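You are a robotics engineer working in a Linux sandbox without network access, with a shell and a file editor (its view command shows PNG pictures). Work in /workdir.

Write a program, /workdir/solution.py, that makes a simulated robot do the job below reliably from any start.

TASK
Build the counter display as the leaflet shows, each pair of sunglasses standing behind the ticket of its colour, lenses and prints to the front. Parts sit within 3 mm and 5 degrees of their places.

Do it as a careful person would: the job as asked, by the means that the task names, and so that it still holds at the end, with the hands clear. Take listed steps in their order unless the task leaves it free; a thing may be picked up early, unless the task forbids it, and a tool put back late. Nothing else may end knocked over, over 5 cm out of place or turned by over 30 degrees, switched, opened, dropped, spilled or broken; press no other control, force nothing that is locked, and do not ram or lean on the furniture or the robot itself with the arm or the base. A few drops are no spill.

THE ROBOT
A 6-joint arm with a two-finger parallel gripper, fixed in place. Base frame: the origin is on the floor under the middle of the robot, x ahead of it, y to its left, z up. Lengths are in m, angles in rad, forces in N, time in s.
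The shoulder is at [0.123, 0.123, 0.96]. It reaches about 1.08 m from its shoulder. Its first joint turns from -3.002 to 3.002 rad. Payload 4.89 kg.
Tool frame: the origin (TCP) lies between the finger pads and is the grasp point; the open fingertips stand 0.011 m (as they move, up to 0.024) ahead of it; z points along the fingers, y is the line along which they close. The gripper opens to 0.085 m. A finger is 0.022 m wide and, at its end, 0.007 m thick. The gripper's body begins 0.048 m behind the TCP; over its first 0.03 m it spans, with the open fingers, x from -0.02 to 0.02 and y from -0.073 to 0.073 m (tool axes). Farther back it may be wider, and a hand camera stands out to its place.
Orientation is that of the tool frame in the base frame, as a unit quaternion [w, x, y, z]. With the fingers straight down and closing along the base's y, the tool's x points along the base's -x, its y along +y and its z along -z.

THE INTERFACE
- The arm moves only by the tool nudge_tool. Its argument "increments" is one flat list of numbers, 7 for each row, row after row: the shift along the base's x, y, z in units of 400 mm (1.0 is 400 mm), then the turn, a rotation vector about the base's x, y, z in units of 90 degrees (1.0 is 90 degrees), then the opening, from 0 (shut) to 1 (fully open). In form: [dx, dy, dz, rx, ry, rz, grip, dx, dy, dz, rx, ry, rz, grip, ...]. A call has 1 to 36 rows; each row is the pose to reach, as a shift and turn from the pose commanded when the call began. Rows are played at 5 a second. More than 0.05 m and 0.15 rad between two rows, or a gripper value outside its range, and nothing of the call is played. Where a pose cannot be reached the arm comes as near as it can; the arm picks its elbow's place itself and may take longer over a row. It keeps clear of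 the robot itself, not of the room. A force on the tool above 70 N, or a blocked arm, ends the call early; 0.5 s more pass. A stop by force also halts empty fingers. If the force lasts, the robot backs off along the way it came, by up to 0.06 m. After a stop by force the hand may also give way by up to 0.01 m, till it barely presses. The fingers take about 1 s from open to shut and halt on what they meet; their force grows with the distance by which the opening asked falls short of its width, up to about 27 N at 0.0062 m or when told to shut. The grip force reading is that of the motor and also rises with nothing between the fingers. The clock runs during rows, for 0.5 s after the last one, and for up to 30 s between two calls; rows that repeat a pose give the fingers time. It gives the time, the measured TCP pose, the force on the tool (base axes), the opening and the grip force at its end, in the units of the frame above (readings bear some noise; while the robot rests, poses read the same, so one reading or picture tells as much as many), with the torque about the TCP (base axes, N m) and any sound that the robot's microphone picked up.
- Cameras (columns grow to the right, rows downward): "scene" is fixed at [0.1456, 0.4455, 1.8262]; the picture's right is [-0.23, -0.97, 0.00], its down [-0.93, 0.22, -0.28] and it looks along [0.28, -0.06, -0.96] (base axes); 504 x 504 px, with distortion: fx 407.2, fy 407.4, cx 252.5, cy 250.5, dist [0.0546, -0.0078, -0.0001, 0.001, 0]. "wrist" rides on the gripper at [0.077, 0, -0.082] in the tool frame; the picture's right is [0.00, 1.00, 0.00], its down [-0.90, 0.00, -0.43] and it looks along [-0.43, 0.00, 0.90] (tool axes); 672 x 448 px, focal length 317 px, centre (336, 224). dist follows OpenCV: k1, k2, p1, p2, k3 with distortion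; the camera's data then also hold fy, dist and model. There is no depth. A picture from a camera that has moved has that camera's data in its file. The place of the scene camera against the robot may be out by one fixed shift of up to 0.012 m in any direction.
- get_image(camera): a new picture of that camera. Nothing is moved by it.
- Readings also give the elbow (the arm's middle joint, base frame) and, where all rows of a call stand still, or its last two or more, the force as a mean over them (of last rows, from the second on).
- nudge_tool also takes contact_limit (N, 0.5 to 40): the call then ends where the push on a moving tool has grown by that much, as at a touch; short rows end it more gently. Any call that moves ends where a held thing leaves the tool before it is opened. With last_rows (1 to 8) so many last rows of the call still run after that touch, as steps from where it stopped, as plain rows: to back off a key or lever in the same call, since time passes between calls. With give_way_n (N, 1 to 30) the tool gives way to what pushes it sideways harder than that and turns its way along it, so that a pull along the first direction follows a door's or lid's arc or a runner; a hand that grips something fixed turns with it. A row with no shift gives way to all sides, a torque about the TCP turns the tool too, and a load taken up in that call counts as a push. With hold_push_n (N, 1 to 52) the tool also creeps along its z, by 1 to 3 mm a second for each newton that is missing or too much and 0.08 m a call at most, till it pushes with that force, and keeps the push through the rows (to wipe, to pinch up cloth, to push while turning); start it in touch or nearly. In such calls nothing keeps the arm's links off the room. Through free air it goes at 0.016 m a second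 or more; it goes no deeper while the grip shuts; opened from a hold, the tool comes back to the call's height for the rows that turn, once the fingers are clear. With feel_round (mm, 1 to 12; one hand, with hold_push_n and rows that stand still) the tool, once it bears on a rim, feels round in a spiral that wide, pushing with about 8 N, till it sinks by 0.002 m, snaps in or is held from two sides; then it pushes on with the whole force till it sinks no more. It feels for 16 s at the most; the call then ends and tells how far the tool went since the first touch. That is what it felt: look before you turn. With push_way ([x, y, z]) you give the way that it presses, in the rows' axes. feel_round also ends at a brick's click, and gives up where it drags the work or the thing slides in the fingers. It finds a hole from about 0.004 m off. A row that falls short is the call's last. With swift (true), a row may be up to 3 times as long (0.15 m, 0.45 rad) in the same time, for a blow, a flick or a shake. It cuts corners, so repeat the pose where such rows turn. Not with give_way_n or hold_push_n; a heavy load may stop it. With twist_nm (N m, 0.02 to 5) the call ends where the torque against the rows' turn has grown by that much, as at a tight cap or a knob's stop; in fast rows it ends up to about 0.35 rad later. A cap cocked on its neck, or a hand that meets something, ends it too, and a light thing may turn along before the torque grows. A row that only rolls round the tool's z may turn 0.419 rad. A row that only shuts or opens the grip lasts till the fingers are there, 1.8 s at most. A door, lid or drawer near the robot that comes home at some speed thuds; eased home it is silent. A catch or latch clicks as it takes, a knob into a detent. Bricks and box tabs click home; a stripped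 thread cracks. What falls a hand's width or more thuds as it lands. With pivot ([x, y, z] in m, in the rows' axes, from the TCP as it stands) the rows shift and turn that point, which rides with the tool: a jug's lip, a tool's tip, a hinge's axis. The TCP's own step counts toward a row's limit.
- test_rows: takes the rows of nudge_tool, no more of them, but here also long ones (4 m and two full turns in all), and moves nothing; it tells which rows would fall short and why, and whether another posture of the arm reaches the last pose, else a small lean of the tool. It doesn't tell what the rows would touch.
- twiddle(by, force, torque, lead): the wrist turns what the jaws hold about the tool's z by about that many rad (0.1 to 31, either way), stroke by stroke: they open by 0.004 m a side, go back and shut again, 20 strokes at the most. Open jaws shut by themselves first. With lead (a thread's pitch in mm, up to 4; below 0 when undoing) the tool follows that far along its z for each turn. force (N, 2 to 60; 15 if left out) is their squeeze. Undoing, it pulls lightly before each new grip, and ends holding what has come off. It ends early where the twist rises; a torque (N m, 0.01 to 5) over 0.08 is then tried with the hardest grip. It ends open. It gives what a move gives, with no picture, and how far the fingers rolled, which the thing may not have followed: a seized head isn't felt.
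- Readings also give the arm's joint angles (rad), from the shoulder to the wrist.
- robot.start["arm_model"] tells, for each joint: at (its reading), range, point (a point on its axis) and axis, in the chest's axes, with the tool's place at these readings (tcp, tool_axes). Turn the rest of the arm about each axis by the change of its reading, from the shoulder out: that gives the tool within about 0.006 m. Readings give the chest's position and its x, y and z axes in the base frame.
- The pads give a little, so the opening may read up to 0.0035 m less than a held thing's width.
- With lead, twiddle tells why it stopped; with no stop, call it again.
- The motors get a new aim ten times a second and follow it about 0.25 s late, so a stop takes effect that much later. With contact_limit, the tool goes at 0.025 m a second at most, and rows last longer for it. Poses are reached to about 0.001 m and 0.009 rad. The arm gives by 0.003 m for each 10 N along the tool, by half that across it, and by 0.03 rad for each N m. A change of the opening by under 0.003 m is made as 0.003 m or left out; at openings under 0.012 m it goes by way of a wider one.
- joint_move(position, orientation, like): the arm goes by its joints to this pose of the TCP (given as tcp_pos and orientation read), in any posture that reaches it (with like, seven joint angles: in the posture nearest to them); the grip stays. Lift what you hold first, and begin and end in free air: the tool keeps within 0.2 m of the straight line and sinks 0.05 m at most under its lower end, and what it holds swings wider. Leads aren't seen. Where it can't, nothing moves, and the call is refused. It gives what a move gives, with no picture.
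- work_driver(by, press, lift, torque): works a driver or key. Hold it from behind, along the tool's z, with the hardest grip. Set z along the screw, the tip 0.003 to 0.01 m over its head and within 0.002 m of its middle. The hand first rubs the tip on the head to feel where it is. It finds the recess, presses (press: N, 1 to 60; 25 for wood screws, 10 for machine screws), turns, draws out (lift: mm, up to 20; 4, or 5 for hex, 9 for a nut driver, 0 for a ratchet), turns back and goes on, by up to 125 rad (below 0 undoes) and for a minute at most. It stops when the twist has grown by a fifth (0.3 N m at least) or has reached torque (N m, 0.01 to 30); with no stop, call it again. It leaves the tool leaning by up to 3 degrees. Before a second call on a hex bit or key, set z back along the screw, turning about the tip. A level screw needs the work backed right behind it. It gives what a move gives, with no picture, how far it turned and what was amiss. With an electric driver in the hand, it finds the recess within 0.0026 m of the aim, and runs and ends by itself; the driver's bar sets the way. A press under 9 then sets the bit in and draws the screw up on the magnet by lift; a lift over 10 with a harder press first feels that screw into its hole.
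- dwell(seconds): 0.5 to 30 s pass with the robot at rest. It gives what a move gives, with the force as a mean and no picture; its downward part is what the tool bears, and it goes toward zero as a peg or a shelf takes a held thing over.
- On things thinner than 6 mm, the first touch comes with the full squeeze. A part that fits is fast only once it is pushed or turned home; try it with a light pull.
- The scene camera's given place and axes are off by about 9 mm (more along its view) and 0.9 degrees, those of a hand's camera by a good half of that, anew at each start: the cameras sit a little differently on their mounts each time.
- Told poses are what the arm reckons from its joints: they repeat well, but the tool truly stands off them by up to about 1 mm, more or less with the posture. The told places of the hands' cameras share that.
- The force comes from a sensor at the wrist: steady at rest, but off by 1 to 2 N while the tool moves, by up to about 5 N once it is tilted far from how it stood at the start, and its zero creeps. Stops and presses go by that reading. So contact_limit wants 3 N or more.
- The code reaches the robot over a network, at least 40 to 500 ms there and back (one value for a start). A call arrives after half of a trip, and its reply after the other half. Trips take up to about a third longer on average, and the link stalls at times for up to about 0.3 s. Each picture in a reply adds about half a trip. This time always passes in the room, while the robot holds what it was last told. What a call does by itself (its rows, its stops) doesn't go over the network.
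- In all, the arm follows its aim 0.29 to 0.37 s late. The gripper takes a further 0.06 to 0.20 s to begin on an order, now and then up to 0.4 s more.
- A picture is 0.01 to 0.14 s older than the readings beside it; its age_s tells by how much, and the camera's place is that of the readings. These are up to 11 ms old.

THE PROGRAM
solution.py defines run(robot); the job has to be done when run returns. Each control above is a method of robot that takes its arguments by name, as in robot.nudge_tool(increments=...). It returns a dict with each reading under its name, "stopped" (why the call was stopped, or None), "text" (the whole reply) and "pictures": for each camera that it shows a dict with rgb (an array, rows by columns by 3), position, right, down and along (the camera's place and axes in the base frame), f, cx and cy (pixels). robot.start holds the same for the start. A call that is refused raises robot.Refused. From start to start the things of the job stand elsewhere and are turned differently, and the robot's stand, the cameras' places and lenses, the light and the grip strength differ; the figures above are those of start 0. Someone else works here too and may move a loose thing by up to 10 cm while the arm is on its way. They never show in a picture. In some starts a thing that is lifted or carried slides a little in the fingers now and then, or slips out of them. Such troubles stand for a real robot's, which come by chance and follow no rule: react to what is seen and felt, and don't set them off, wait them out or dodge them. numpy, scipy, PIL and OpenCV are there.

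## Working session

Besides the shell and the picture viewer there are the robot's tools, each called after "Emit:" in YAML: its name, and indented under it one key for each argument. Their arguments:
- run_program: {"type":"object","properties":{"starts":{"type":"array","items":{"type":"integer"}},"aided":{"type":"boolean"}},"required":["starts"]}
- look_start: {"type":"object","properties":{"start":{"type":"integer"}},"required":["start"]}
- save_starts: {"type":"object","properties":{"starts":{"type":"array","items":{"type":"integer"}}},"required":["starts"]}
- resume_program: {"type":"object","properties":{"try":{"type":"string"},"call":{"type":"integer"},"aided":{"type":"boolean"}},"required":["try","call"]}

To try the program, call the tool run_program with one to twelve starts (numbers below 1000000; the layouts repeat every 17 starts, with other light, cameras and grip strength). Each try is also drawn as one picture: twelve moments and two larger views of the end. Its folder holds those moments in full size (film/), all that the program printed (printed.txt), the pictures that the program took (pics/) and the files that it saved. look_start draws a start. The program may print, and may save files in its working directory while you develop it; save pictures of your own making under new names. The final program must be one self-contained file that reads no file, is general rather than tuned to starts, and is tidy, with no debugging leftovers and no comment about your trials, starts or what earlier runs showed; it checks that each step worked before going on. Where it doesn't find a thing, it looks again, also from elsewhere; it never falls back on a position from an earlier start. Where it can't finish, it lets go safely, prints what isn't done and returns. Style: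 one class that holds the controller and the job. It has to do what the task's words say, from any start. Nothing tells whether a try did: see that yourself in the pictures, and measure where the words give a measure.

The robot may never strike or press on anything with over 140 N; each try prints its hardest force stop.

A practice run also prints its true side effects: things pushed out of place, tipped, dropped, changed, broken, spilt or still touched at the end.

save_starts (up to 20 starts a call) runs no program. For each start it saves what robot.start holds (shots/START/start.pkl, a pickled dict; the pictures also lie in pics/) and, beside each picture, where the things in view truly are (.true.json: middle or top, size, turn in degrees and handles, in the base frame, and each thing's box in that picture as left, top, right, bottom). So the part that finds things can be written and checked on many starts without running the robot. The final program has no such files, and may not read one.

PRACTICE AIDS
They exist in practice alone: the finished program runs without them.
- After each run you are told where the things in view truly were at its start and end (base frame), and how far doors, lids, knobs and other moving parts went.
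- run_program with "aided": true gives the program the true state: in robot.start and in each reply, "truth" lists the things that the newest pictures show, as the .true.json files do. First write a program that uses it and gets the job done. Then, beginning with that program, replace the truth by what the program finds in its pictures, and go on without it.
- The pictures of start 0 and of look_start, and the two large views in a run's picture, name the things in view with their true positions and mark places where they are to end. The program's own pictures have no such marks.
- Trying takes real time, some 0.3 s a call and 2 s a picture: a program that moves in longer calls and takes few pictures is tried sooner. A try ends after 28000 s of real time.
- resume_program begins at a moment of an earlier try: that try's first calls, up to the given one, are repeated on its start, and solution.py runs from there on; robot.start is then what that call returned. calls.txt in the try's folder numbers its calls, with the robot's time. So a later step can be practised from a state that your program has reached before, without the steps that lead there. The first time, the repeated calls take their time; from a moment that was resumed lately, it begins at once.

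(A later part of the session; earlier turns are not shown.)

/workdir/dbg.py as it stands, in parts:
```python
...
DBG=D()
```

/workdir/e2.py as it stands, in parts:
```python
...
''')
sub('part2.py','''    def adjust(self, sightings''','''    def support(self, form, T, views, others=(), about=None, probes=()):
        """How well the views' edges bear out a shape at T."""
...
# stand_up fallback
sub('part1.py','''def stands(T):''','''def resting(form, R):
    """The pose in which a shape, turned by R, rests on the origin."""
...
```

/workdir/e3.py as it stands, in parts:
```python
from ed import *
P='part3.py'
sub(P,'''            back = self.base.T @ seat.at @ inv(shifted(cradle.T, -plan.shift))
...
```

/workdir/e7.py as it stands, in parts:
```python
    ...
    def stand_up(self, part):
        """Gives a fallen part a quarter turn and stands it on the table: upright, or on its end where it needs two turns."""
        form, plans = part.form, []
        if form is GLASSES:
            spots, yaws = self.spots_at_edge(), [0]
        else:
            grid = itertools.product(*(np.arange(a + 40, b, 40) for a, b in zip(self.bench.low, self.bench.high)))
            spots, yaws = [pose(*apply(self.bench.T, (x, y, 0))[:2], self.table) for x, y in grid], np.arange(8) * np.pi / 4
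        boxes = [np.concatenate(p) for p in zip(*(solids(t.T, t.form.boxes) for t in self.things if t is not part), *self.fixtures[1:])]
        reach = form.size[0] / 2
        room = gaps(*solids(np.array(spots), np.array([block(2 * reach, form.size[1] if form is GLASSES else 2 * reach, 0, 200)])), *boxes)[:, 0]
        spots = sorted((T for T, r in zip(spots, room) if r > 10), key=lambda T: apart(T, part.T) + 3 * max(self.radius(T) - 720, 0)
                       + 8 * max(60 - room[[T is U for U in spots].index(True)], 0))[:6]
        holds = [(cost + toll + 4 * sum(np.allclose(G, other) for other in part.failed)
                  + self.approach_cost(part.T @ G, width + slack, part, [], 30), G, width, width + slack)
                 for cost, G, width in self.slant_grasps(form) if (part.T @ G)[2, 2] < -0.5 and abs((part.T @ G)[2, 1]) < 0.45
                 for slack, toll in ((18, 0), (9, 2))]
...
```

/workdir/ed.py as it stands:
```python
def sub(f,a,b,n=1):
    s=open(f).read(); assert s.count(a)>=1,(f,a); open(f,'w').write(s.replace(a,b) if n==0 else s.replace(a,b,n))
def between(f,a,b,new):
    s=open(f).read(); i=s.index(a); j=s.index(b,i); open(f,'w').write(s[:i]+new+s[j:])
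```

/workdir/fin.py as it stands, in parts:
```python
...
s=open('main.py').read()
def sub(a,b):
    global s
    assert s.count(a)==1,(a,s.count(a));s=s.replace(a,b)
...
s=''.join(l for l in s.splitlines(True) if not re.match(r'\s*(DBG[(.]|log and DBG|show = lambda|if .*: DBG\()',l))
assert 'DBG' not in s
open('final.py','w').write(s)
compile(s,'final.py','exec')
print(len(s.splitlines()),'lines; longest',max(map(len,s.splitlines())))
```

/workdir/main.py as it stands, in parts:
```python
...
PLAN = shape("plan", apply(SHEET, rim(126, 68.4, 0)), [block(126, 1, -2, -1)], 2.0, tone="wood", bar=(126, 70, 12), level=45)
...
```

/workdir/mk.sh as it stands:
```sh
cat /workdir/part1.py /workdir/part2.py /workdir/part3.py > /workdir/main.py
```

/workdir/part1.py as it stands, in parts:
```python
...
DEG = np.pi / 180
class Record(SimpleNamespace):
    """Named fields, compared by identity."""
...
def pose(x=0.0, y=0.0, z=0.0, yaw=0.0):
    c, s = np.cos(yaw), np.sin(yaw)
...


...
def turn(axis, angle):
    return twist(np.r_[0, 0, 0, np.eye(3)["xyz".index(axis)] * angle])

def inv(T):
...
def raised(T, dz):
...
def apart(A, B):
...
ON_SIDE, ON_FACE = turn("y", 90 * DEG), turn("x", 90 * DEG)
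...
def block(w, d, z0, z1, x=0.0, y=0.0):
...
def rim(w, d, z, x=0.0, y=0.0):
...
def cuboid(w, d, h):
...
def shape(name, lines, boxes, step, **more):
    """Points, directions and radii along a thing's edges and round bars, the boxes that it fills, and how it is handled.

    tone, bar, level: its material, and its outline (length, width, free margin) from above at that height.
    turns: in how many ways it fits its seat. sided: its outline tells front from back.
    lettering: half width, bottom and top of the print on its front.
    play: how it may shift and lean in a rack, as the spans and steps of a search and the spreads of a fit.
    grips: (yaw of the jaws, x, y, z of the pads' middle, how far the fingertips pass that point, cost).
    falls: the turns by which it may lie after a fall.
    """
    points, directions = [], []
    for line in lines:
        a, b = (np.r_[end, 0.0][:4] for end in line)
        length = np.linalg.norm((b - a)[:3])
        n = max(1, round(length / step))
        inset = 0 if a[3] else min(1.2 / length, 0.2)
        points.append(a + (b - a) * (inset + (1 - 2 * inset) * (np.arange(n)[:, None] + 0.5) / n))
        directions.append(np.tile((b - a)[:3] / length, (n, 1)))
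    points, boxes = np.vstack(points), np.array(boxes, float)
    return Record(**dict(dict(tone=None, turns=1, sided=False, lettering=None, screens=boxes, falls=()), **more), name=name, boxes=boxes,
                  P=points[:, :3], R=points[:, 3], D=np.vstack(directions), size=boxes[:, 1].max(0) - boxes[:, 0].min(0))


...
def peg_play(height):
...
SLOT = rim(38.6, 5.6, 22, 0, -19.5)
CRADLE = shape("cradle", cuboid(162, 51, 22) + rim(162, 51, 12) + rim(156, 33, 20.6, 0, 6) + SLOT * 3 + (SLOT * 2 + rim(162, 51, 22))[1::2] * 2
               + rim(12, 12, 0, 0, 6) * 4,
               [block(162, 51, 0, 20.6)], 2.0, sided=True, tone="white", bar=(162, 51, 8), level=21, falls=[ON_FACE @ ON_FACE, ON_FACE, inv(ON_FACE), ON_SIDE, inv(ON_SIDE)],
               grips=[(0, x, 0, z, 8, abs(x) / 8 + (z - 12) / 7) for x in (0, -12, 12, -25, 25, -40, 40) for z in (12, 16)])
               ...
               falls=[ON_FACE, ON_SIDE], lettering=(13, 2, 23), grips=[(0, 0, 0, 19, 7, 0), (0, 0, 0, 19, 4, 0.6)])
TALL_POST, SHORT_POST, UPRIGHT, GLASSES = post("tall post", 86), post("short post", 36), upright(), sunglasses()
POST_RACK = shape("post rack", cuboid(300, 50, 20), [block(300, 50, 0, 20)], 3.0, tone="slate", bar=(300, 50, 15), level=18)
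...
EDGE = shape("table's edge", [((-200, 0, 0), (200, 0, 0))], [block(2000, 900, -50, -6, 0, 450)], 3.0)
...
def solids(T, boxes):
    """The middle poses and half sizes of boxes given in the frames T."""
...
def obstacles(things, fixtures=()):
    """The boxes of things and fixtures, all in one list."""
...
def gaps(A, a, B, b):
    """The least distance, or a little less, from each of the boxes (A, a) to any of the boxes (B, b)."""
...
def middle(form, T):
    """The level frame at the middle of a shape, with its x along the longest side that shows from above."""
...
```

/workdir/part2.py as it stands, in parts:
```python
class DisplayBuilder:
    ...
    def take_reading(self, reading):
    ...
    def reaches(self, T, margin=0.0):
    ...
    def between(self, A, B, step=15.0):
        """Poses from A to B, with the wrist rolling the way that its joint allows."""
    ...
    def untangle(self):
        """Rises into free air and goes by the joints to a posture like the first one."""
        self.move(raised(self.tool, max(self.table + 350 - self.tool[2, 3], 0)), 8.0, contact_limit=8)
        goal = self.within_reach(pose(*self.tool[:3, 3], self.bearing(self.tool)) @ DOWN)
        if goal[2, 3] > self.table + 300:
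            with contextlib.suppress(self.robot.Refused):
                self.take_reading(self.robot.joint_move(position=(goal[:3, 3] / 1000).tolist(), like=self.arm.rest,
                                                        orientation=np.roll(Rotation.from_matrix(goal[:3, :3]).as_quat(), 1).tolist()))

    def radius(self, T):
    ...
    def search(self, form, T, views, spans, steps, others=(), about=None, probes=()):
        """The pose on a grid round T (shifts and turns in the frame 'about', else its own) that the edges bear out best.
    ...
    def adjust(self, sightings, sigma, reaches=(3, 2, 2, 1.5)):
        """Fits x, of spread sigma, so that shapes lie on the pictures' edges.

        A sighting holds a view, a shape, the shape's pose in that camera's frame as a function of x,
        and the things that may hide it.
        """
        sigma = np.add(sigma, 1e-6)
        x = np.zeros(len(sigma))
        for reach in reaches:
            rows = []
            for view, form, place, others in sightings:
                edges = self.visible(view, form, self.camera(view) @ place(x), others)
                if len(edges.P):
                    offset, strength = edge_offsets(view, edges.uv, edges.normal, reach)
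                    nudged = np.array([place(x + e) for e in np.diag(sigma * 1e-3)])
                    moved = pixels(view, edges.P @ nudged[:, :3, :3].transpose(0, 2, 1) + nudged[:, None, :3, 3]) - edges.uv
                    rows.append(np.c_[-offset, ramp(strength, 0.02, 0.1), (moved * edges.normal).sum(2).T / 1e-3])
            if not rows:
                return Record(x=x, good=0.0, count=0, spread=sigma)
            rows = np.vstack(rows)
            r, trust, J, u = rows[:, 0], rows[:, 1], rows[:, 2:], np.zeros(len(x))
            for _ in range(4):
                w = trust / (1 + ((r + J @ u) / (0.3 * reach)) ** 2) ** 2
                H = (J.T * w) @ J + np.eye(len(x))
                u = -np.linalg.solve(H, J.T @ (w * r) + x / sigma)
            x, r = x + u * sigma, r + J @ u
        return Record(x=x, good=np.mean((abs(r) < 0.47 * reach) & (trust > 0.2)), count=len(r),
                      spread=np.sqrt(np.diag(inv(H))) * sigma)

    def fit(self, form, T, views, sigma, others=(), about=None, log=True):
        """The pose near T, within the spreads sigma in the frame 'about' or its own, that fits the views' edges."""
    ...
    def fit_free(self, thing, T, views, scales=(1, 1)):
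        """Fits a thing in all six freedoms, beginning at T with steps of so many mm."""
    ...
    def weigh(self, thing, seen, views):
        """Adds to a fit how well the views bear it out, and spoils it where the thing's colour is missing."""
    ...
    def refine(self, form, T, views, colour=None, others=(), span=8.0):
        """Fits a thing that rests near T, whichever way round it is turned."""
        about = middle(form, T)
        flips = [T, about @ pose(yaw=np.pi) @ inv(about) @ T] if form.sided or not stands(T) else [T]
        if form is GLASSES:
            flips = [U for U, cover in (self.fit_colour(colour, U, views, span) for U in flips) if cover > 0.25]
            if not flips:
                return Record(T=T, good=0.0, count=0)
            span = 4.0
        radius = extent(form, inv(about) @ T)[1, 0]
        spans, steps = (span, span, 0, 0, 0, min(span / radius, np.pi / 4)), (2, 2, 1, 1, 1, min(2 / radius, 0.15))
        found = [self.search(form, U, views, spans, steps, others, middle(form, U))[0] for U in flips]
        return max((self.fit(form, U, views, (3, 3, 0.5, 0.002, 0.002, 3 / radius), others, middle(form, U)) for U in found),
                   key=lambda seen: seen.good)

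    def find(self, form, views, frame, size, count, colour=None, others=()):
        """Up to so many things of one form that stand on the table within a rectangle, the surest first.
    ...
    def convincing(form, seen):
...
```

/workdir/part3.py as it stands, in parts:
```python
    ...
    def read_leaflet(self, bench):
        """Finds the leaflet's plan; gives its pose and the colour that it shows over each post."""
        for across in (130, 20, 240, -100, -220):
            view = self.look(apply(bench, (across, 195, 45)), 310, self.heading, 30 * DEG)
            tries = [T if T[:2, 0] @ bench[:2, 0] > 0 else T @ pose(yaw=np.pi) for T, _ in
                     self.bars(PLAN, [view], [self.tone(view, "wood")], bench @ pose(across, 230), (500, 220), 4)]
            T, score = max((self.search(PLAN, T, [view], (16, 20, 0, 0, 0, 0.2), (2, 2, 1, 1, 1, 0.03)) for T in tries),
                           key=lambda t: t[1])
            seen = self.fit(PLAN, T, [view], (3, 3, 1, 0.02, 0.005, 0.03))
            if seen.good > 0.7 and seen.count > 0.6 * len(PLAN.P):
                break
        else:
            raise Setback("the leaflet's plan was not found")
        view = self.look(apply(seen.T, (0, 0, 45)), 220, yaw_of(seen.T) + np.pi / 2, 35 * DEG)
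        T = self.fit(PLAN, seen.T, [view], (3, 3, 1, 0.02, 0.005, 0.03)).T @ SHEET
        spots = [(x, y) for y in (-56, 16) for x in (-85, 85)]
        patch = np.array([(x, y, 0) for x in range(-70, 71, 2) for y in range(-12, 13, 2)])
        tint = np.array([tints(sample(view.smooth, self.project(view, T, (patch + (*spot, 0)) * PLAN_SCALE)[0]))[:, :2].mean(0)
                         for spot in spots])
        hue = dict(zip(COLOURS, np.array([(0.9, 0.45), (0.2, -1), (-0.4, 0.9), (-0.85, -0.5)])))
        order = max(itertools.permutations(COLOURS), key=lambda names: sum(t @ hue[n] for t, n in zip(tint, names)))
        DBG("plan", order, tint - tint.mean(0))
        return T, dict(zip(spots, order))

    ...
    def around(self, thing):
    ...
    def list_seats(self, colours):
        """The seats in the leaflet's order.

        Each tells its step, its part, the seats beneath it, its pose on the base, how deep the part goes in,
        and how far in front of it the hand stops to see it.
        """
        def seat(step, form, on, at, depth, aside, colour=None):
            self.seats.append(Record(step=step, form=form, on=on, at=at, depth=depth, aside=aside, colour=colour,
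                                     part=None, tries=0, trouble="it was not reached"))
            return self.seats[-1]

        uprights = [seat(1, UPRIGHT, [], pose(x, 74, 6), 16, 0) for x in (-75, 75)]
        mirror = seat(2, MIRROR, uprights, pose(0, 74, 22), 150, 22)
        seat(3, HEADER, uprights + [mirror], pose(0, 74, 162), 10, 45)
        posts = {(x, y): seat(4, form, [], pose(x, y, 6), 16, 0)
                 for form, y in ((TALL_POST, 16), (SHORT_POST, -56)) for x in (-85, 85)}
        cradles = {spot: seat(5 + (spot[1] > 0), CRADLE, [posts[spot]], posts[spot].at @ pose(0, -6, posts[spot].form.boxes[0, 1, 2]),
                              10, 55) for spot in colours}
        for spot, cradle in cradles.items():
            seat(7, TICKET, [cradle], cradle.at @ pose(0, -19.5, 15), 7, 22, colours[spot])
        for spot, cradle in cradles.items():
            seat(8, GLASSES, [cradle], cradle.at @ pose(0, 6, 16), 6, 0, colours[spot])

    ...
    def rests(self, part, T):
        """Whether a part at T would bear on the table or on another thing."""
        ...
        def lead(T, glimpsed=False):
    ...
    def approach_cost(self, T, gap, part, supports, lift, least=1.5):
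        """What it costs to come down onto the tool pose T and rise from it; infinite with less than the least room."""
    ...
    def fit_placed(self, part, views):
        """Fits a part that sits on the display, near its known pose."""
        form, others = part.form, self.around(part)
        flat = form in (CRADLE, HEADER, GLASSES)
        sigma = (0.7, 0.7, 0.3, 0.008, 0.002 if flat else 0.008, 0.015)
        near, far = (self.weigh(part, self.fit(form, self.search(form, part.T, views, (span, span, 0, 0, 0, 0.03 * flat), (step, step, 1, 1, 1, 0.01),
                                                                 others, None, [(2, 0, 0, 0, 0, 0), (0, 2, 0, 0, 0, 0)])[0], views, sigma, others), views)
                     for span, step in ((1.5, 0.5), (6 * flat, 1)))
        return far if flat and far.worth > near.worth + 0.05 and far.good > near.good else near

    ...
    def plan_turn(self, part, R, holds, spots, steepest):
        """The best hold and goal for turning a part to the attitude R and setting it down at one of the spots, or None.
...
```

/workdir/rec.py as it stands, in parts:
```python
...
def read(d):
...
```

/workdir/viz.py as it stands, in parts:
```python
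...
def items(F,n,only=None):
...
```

```bash
cd /workdir && cat fin.py; python3 fin.py; wc final.py; awk 'length>132{print FILENAME":"FNR": "length}' final.py | wc -l; awk 'length>132{print FNR": "$0}' final.py; python3 -m pyflakes final.py 2>&1 | head
```

```text
# main.py without the practice code -> final.py
import re,subprocess
subprocess.run(['sh','mk.sh'])
s=open('main.py').read()
def sub(a,b):
    global s
    assert s.count(a)==1,(a,s.count(a));s=s.replace(a,b)
sub('from dbg import DBG\n','')
sub(', about=None, log=True):',', about=None):')
sub('(), pads, False)','(), pads)')
sub('''            if not self.seats:
                self.take_stock()
                DBG.state(self)
            if not self.seats[0].part:
                self.bring_base_within_reach()
''','''            self.take_stock()
            self.bring_base_within_reach()
''')
s=''.join(l for l in s.splitlines(True) if not re.match(r'\s*(DBG[(.]|log and DBG|show = lambda|if .*: DBG\()',l))
assert 'DBG' not in s
open('final.py','w').write(s)
compile(s,'final.py','exec')
print(len(s.splitlines()),'lines; longest',max(map(len,s.splitlines())))
1946 lines; longest 173
  1946  14615 111218 final.py
32
135:     return Record(**dict(dict(tone=None, turns=1, sided=False, lettering=None, screens=boxes, falls=()), **more), name=name, boxes=boxes,
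170:                  tone="metal", bar=(20, 14, 8), level=166, turns=2, play=peg_play(166), falls=[ON_SIDE, ON_SIDE @ turn("z", 90 * DEG)],
189:                  sided=True, bar=(140, 20, 12), level=32, falls=[ON_FACE, inv(ON_FACE) @ turn("z", -5 * DEG), turn("x", -150 * DEG)],
199: CRADLE = shape("cradle", cuboid(162, 51, 22) + rim(162, 51, 12) + rim(156, 33, 20.6, 0, 6) + SLOT * 3 + (SLOT * 2 + rim(162, 51, 22))[1::2] * 2
201:                [block(162, 51, 0, 20.6)], 2.0, sided=True, tone="white", bar=(162, 51, 8), level=21, falls=[ON_FACE @ ON_FACE, ON_FACE, inv(ON_FACE), ON_SIDE, inv(ON_SIDE)],
205:                lettering=(75, 8, 28), grips=[(0, 0, 0, z, past, cost) for z, past, cost in ((20, 11, 0), (26, 11, 0.6), (30, 6, 4))])
206: MIRROR = shape("mirror", cuboid(140, 3, 138) + rim(140, 3, 138)[1::2] * 5 + rim(140, 3, 0)[1::2] * 3, [block(140, 3, 0, 138)], 2.0, turns=2, falls=[ON_FACE],
209: TICKET = shape("ticket", cuboid(36, 3, 24) + (rim(36, 3, 24)[1::2] + rim(36, 3, 0)[1::2]) * 2, [block(36, 3, 0, 24)], 1.0, bar=(36, 6, 8), level=20,
295:     return Record(**dict(dict(slot=None, sunk=0.0, home=None), **more), form=form, T=T, origin=T, colour=colour, on=on, astray=False, failed=[])
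638:                                                         orientation=np.roll(Rotation.from_matrix(goal[:3, :3]).as_quat(), 1).tolist()))
917:         """How strongly upright strokes show on the long face of a thing that the view sees, at what height, and whether that is its front."""
1064:         stations = ((-400, 80, 20), (-420, -150, 20), (-130, -190, 0), (130, -190, 0), (330, -150, 0), (520, -130, -20), (420, 70, -20))
1091:         seen = self.fit(EDGE, self.search(EDGE, guess, views, (0, 90, 0, 0, 0, 0.2), (3, 3, 1, 1, 1, 0.015))[0], views, (0, 3, 0, 0, 0, 0.02))
1113:         cradles = {spot: seat(5 + (spot[1] > 0), CRADLE, [posts[spot]], posts[spot].at @ pose(0, -6, posts[spot].form.boxes[0, 1, 2]),
1142:             found = self.find(form, views, thing.T, np.add(form.bar[0], (260, 260)), 1, thing.colour, [t for t in others if t.on is not thing])
1183:                 loose = [self.fit_free(part, raised(seated.T, h), views) for h in np.arange(0, depth + 1, 4) if part.form is not MIRROR]
1209:                 hints += [T for T in poses if gaps(*solids(T, form.boxes), *boxes).min() > -10 and self.rests(part, T)][:2 if height else 4]
1210:         fits = sorted((self.weigh(part, self.refine(form, T, views, part.colour, others), views) for T in hints), key=lambda seen: -seen.worth)
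1238:         leads = [lead(T) for T in (part.T, part.origin, *(self.bench.T @ pose(x, y, 300) for x in (0, -330, 330) for y in (-180, 30)))]
1354:                 total = cost + placing + toll + self.approach_cost(part.T @ G, width + slack, part, [part.on] if part.on else [], lift, least)
1375:                 starts.append(self.search(form, part.T, views, (3, 3, 0, 0, 0, 2 * step), (0.6, 0.6, 1, 1, 1, step), others, about)[0])
1376:             seen = max((self.weigh(part, self.fit(form, T, views, sigma, others, about), views) for T in starts), key=lambda t: t.worth)
1408:             part.T = self.search(TICKET, part.T, [view, self.in_colour(view, part.colour)], (2.1, 0.6, 0, 0, 0, 0), (0.3, 0.3, 1, 1, 1, 1),
1490:         near, far = (self.weigh(part, self.fit(form, self.search(form, part.T, views, (span, span, 0, 0, 0, 0.03 * flat), (step, step, 1, 1, 1, 0.01),
1491:                                                                  others, None, [(2, 0, 0, 0, 0, 0), (0, 2, 0, 0, 0, 0)])[0], views, sigma, others), views)
1645:             free = max((self.fit_free(part, raised(seen.T, h), views) for h in (0, min(seat.depth, 10) / 2)), key=lambda fit: fit.worth)
1720:         grid = itertools.product(*(np.arange(a + 40, b, 40) for a, b in zip(self.bench.low, self.bench.high)), np.arange(8) * np.pi / 4)
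1724:             aims = [(R, spots, (60,)) for R in (np.eye(4), ON_SIDE, inv(ON_SIDE)) if R[2, 2] > 0.5 or R[2, :3] @ part.T[2, :3] < 0.7]
1735:             plan = self.plan_turn(part, part.T, usable, spots[self.reaches(hands, 40) & (room > 12) & (apart(spots, part.T) > 50)], (60,))
1759:         seen = self.fit(thing.form, thing.T, [self.picture()], (2, 2, 0.3, 0, 0, 0.02), self.around(thing), middle(thing.form, thing.T))
1782:         room = gaps(*solids(swept, part.form.boxes), *obstacles([t for t in self.things if t is not part], self.fixtures[2:])).min(-1)
1837:         parts = [t for t in self.things if t.form is seat.form and t.colour == seat.colour and all(s.part is not t for s in self.seats)]
python3.13: No module named pyflakes
```

```bash
cd /workdir && cat > e.py <<'EOF'
from ed import *
f='part1.py'
sub(f,'''    return Record(**dict(dict(tone=None, turns=1, sided=False, lettering=None, screens=boxes, falls=()), **more), name=name, boxes=boxes,
                  P=points[:, :3], R=points[:, 3], D=np.vstack(directions), size=boxes[:, 1].max(0) - boxes[:, 0].min(0))
''','''    usual = dict(tone=None, turns=1, sided=False, lettering=None, screens=boxes, falls=())
    return Record(**dict(usual, **more), name=name, boxes=boxes, size=boxes[:, 1].max(0) - boxes[:, 0].min(0),
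                  P=points[:, :3], R=points[:, 3], D=np.vstack(directions))
''')
sub(f,'''    """Points, directions and radii along a thing's edges and round bars, the boxes that it fills, and how it is handled.

''','''    """Points, directions and radii along a thing's edges and round bars, the boxes that it fills, and how it is handled.

    A line that is listed more than once counts that much more in a fit.
    screens: the boxes that hide its own edges.
''')
sub(f,'''play=peg_play(166), falls=[ON_SIDE, ON_SIDE @ turn("z", 90 * DEG)],
                 grips=''','''play=peg_play(166),
                 falls=[ON_SIDE, ON_SIDE @ turn("z", 90 * DEG)], grips=''')
sub(f,'''level=32, falls=[ON_FACE, inv''','''level=32,
                 falls=[ON_FACE, inv''')
between(f,'CRADLE = shape(','TALL_POST, SHORT_POST, UPRIGHT','''CRADLE = shape("cradle", cuboid(162, 51, 22) + rim(162, 51, 12) + rim(156, 33, 20.6, 0, 6) + SLOT * 3
               + (SLOT * 2 + rim(162, 51, 22))[1::2] * 2 + rim(12, 12, 0, 0, 6) * 4,
               [block(162, 51, 0, 20.6)], 2.0, sided=True, tone="white", bar=(162, 51, 8), level=21,
               falls=[ON_FACE @ ON_FACE, ON_FACE, inv(ON_FACE), ON_SIDE, inv(ON_SIDE)],
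               grips=[(0, x, 0, z, 8, abs(x) / 8 + (z - 12) / 7) for x in (0, -12, 12, -25, 25, -40, 40) for z in (12, 16)])
HEADER = shape("header", cuboid(196, 26, 36) + (rim(22, 16, 0, -75) + rim(22, 16, 0, 75)) * 3, [block(196, 26, 0, 36)], 2.0,
               tone="wood", bar=(196, 28, 12), level=30, falls=[ON_FACE, ON_FACE @ ON_FACE, ON_SIDE], lettering=(75, 8, 28),
               grips=[(0, 0, 0, z, past, cost) for z, past, cost in ((20, 11, 0), (26, 11, 0.6), (30, 6, 4))])
MIRROR = shape("mirror", cuboid(140, 3, 138) + rim(140, 3, 138)[1::2] * 5 + rim(140, 3, 0)[1::2] * 3,
               [block(140, 3, 0, 138)], 2.0, turns=2, falls=[ON_FACE],
               play=((3, 0, 0, 0.07, 0, 0.012), (1, 1, 1, 0.007, 1, 0.012), (1, 0.5, 0.5, 0.02, 0.001, 0.01)),
               grips=[(0, 0, 0, z, 11, (118 - z) / 50) for z in (118, 98, 87, 80)])
TICKET = shape("ticket", cuboid(36, 3, 24) + (rim(36, 3, 24)[1::2] + rim(36, 3, 0)[1::2]) * 2,
               [block(36, 3, 0, 24)], 1.0, bar=(36, 6, 8), level=20, falls=[ON_FACE, ON_SIDE], lettering=(13, 2, 23),
               play=((2, 0, 0, 0.33, 0, 0.03), (1, 1, 1, 0.03, 1, 0.03), (0.6, 0.15, 0.2, 0.03, 0.005, 0.015)),
               grips=[(0, 0, 0, 19, 7, 0), (0, 0, 0, 19, 4, 0.6)])
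''')
sub(f,'''    return Record(**dict(dict(slot=None, sunk=0.0, home=None), **more), form=form, T=T, origin=T, colour=colour, on=on, astray=False, failed=[])
''','''    usual = dict(slot=None, sunk=0.0, home=None, origin=T, astray=False, failed=[])
    return Record(**dict(usual, **more), form=form, T=T, colour=colour, on=on)
''')
f='part2.py'
sub(f,'''        if goal[2, 3] > self.table + 300:
            with contextlib.suppress(self.robot.Refused):
                self.take_reading(self.robot.joint_move(position=(goal[:3, 3] / 1000).tolist(), like=self.arm.rest,
                                                        orientation=np.roll(Rotation.from_matrix(goal[:3, :3]).as_quat(), 1).tolist()))
''','''        position, orientation = (goal[:3, 3] / 1000).tolist(), np.roll(Rotation.from_matrix(goal[:3, :3]).as_quat(), 1).tolist()
        if goal[2, 3] > self.table + 300:
            with contextlib.suppress(self.robot.Refused):
                self.take_reading(self.robot.joint_move(position=position, orientation=orientation, like=self.arm.rest))
''')
sub(f,'''"""How strongly upright strokes show on the long face of a thing that the view sees, at what height, and whether that is its front."""''',
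'''"""How strongly and how high upright strokes show on the long face that the view sees, and whether that is the front."""''')
f='part3.py'
sub(f,'''(130, -190, 0), (330, -150, 0), (520''','''(130, -190, 0),
                    (330, -150, 0), (520''')
sub(f,'''        seen = self.fit(EDGE, self.search(EDGE, guess, views, (0, 90, 0, 0, 0, 0.2), (3, 3, 1, 1, 1, 0.015))[0], views, (0, 3, 0, 0, 0, 0.02))
''','''        rough = self.search(EDGE, guess, views, (0, 90, 0, 0, 0, 0.2), (3, 3, 1, 1, 1, 0.015))[0]
        seen = self.fit(EDGE, rough, views, (0, 3, 0, 0, 0, 0.02))
''')
between(f,'''        cradles = {spot: seat(''','''        for spot, cradle in cradles.items():
            seat(7''','''        cradles = {spot: seat(5 + (spot[1] > 0), CRADLE, [posts[spot]],
                              posts[spot].at @ pose(0, -6, posts[spot].form.boxes[0, 1, 2]), 10, 55) for spot in colours}
''')
sub(f,'''            found = self.find(form, views, thing.T, np.add(form.bar[0], (260, 260)), 1, thing.colour, [t for t in others if t.on is not thing])
            for match in found:
''','''            beside = [t for t in others if t.on is not thing]
            for match in self.find(form, views, thing.T, np.add(form.bar[0], (260, 260)), 1, thing.colour, beside):
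''')
sub(f,'''                loose = [self.fit_free(part, raised(seated.T, h), views) for h in np.arange(0, depth + 1, 4) if part.form is not MIRROR]
''','''                heights = [] if part.form is MIRROR else range(0, int(depth) + 1, 4)
                loose = [self.fit_free(part, raised(seated.T, height), views) for height in heights]
''')
sub(f,'''                hints += [T for T in poses if gaps(*solids(T, form.boxes), *boxes).min() > -10 and self.rests(part, T)][:2 if height else 4]
        fits = sorted((self.weigh(part, self.refine(form, T, views, part.colour, others), views) for T in hints), key=lambda seen: -seen.worth)
''','''                poses = [T for T in poses if gaps(*solids(T, form.boxes), *boxes).min() > -10 and self.rests(part, T)]
                hints += poses[:2 if height else 4]
        fits = [self.weigh(part, self.refine(form, T, views, part.colour, others), views) for T in hints]
        fits.sort(key=lambda seen: -seen.worth)
''')
sub(f,'''        leads = [lead(T) for T in (part.T, part.origin, *(self.bench.T @ pose(x, y, 300) for x in (0, -330, 330) for y in (-180, 30)))]
''','''        elsewhere = [self.bench.T @ pose(x, y, 300) for x in (0, -330, 330) for y in (-180, 30)]
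        leads = [lead(T) for T in (part.T, part.origin, *elsewhere)]
''')
sub(f,'''                total = cost + placing + toll + self.approach_cost(part.T @ G, width + slack, part, [part.on] if part.on else [], lift, least)
''','''                taking = self.approach_cost(part.T @ G, width + slack, part, [part.on] if part.on else [], lift, least)
                total = cost + placing + taking + toll
''')
sub(f,'''                starts.append(self.search(form, part.T, views, (3, 3, 0, 0, 0, 2 * step), (0.6, 0.6, 1, 1, 1, step), others, about)[0])
            seen = max((self.weigh(part, self.fit(form, T, views, sigma, others, about), views) for T in starts), key=lambda t: t.worth)
''','''                spans, steps = (3, 3, 0, 0, 0, 2 * step), (0.6, 0.6, 1, 1, 1, step)
                starts.append(self.search(form, part.T, views, spans, steps, others, about)[0])
            seen = max((self.weigh(part, self.fit(form, T, views, sigma, others, about), views) for T in starts),
                       key=lambda fit: fit.worth)
''')
sub(f,'''(2.1, 0.6, 0, 0, 0, 0), (0.3, 0.3, 1, 1, 1, 1),
                                 others''','''(2.1, 0.6, 0, 0, 0, 0),
                                 (0.3, 0.3, 1, 1, 1, 1), others''')
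between(f,'''        near, far = (self.weigh(part, self.fit(form, self.search(''','''        return far if flat and''','''        probes = [(2, 0, 0, 0, 0, 0), (0, 2, 0, 0, 0, 0)]

        def within(span, step):
            spans, steps = (span, span, 0, 0, 0, 0.03 * flat), (step, step, 1, 1, 1, 0.01)
            T = self.search(form, part.T, views, spans, steps, others, None, probes)[0]
            return self.weigh(part, self.fit(form, T, views, sigma, others), views)

        near = within(1.5, 0.5)
        far = within(6, 1) if flat else near
''')
sub(f,'return far if flat and far.worth','return far if far.worth')
sub(f,'''for h in (0, min(seat.depth, 10) / 2)), key=lambda fit: fit.worth)''','''for h in (0, min(seat.depth, 10) / 2)),
                       key=lambda fit: fit.worth)''')
sub(f,'''        grid = itertools.product(*(np.arange(a + 40, b, 40) for a, b in zip(self.bench.low, self.bench.high)), np.arange(8) * np.pi / 4)
        spots = np.array([self.bench.T @ pose(x, y, 0, yaw) for x, y, yaw in grid])
''','''        grid = itertools.product(*(np.arange(a + 40, b, 40) for a, b in zip(self.bench.low, self.bench.high)))
        spots = np.array([self.bench.T @ pose(x, y, 0, k * np.pi / 4) for x, y in grid for k in range(8)])
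''')
sub(f,'''inv(ON_SIDE)) if R[2, 2] > 0.5 or''','''inv(ON_SIDE))
                    if R[2, 2] > 0.5 or''')
sub(f,'''            plan = self.plan_turn(part, part.T, usable, spots[self.reaches(hands, 40) & (room > 12) & (apart(spots, part.T) > 50)], (60,))
''','''            roomy = self.reaches(hands, 40) & (room > 12) & (apart(spots, part.T) > 50)
            plan = self.plan_turn(part, part.T, usable, spots[roomy], (60,))
''')
sub(f,'''self.around(thing), middle(thing.form, thing.T))
        if not self.convincing(thing.form, seen):''','''self.around(thing),
                        middle(thing.form, thing.T))
        if not self.convincing(thing.form, seen):''')
sub(f,'''        room = gaps(*solids(swept, part.form.boxes), *obstacles([t for t in self.things if t is not part], self.fixtures[2:])).min(-1)
''','''        others = obstacles([t for t in self.things if t is not part], self.fixtures[2:])
        room = gaps(*solids(swept, part.form.boxes), *others).min(-1)
''')
sub(f,'''        parts = [t for t in self.things if t.form is seat.form and t.colour == seat.colour and all(s.part is not t for s in self.seats)]
''','''        seated = [s.part for s in self.seats]
        parts = [t for t in self.things if t.form is seat.form and t.colour == seat.colour and t not in seated]
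''')
sub('fin.py',"sub('from dbg import DBG\\n','')","sub('from dbg import DBG\\n','')\nsub('shape(\"sunglasses\"','shape(\"pair of sunglasses\"')")
EOF
python3 e.py && python3 fin.py && awk 'length>132{print FNR": "$0}' final.py; cat > lint.py <<'EOF'
import ast,sys,re
src=open('final.py').read();t=ast.parse(src)
for f in ast.walk(t):
    if isinstance(f,ast.FunctionDef):
        st={n.id for n in ast.walk(f) if isinstance(n,ast.Name) and isinstance(n.ctx,ast.Store)}|{a.arg for a in f.args.args}
        ld={n.id for n in ast.walk(f) if isinstance(n,ast.Name) and isinstance(n.ctx,ast.Load)}
        u=st-ld-{'_','self'}
        if u: print(f.name,'unused',u)
        if len(re.findall(r'\b'+f.name+r'\b',src))<2: print('never called',f.name)
for n in t.body:
    if isinstance(n,ast.Assign):
        for m in ast.walk(n.targets[0]):
            if isinstance(m,ast.Name) and len(re.findall(r'\b'+m.id+r'\b',src))<2: print('unused const',m.id)
kw={k.arg for n in ast.walk(t) if isinstance(n,ast.Call) and getattr(n.func,'id','') in('Record','dict','thing_at','shape') for k in n.keywords if k.arg}
at={n.attr for n in ast.walk(t) if isinstance(n,ast.Attribute) and isinstance(n.ctx,ast.Load)}
print('fields never read',kw-at,{n.attr for n in ast.walk(t) if isinstance(n,ast.Attribute) and isinstance(n.ctx,ast.Store)}-at)
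import builtins
glob_={m.id for n in t.body if isinstance(n,ast.Assign) for m in ast.walk(n) if isinstance(m,ast.Name)}|{n.name for n in t.body if hasattr(n,'name')}|{(a.asname or a.name).split('.')[0] for n in t.body if isinstance(n,(ast.Import,ast.ImportFrom)) for a in n.names}|set(dir(builtins))
tops=[f for n in t.body for f in ([n] if isinstance(n,ast.FunctionDef) else n.body if isinstance(n,ast.ClassDef) else []) if isinstance(f,ast.FunctionDef)]
for f in tops:
    st={n.id for n in ast.walk(f) if isinstance(n,ast.Name) and isinstance(n.ctx,ast.Store)}|{n.arg for n in ast.walk(f) if isinstance(n,ast.arg)}|{n.name for n in ast.walk(f) if isinstance(n,(ast.FunctionDef,ast.ExceptHandler))}
    u={n.id for n in ast.walk(f) if isinstance(n,ast.Name)}-st-glob_
    if u: print(f.name,'undefined',u)
EOF
python3 lint.py
```

```text
1975 lines; longest 132
never called run
never called __init__
read_leaflet unused {'score'}
fields never read {'eps', 'maxiter', 'spread'} {'force'}
```

```bash
cd /workdir && cat > e.py <<'EOF'
from ed import *
sub('part3.py','''            T, score = max((self.search(PLAN, T, [view], (16, 20, 0, 0, 0, 0.2), (2, 2, 1, 1, 1, 0.03)) for T in tries),
                           key=lambda t: t[1])
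''','''            T = max((self.search(PLAN, T, [view], (16, 20, 0, 0, 0, 0.2), (2, 2, 1, 1, 1, 0.03)) for T in tries),
                    key=lambda t: t[1])[0]
''')
sub('part2.py','good=0.0, count=0, spread=sigma)','good=0.0, count=0)')
sub('part2.py',''', count=len(r),
                      spread=np.sqrt(np.diag(inv(H))) * sigma)''',', count=len(r))')
sub('fin.py',"sub('from dbg import DBG\\n','')","sub('from dbg import DBG\\n','')\nsub('        self.force = np.array(reading[\"ft_force\"])\\n','')")
EOF
grep -n spread dbg.py; python3 e.py && python3 fin.py && python3 lint.py && ls resume.txt; cp wrapper.py solution.py; cat dbg.py | head -50
```

```text
1973 lines; longest 132
never called run
never called __init__
fields never read {'maxiter', 'eps'} set()
import numpy as np,pickle,time,io
def forms():
    import main
    return {f.name:f for f in vars(main).values() if isinstance(f,main.Record) and hasattr(f,'P')}
def dump(obj,path):
    F={id(f):n for n,f in forms().items()}
    p=pickle.Pickler(open(path,'wb'));p.persistent_id=lambda o:F.get(id(o));p.dump(obj)
def load(path):
    F=forms();u=pickle.Unpickler(open(path,'rb'));u.persistent_load=lambda n:F[n];return u.load()
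class D:
    f=None;robot=None;fits=None;echo=False
    def start(s,robot): s.f=open('dbg.txt','w');s.robot=robot;s.fits=open('fits.pkl','wb');s.t=time.time()
    def fmt(s,x):
        if isinstance(x,np.ndarray): return '['+' '.join(s.fmt(v) for v in x)+']'
        if isinstance(x,(list,tuple)): return '('+' '.join(s.fmt(v) for v in x)+')'
        if isinstance(x,(float,np.floating)): return ('%.2f'%x if abs(x)<10 else '%.1f'%x)
        return str(x)
    def __call__(s,*a):
        t='#%d '%(s.robot.n if s.robot else 0)+' '.join(s.fmt(x) for x in a)
        if s.f: s.f.write(t+'\n');s.f.flush()
        if s.echo: print(t)
    def move(s,c,goal,options):
        r=c.reading
        snd=[l[:90] for l in r['text'].split('\n') if 'reach' in l or 'sound' in l or 'heard' in l]
        if r['stopped'] or snd: s('  move',str(r['stopped'])[:60],c.tool[:3,3]-goal[:3,3],'gap',c.gap,'F',c.force,snd)
    def view(s,c,v): v.n=s.robot.n if s.robot else 0
    def state(s,c):
        if s.f:
            dump({k:v for k,v in vars(c).items() if k not in('robot','reading')},'state%d.pkl'%s.robot.n);pickle.dump(dict(cast=c.cast),open('state.pkl','wb'))
    def fit(s,c,form,res,views,others):
        if s.fits: pickle.dump(dict(n=s.robot.n,form=form.name,T=res.T,good=res.good,count=res.count,eye=c.eye,views=[v.n for v in views],others=[(o.form.name,o.T) for o in others]),s.fits);s.fits.flush()
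DBG=D()ls: cannot access 'resume.txt': No such file or directory
```

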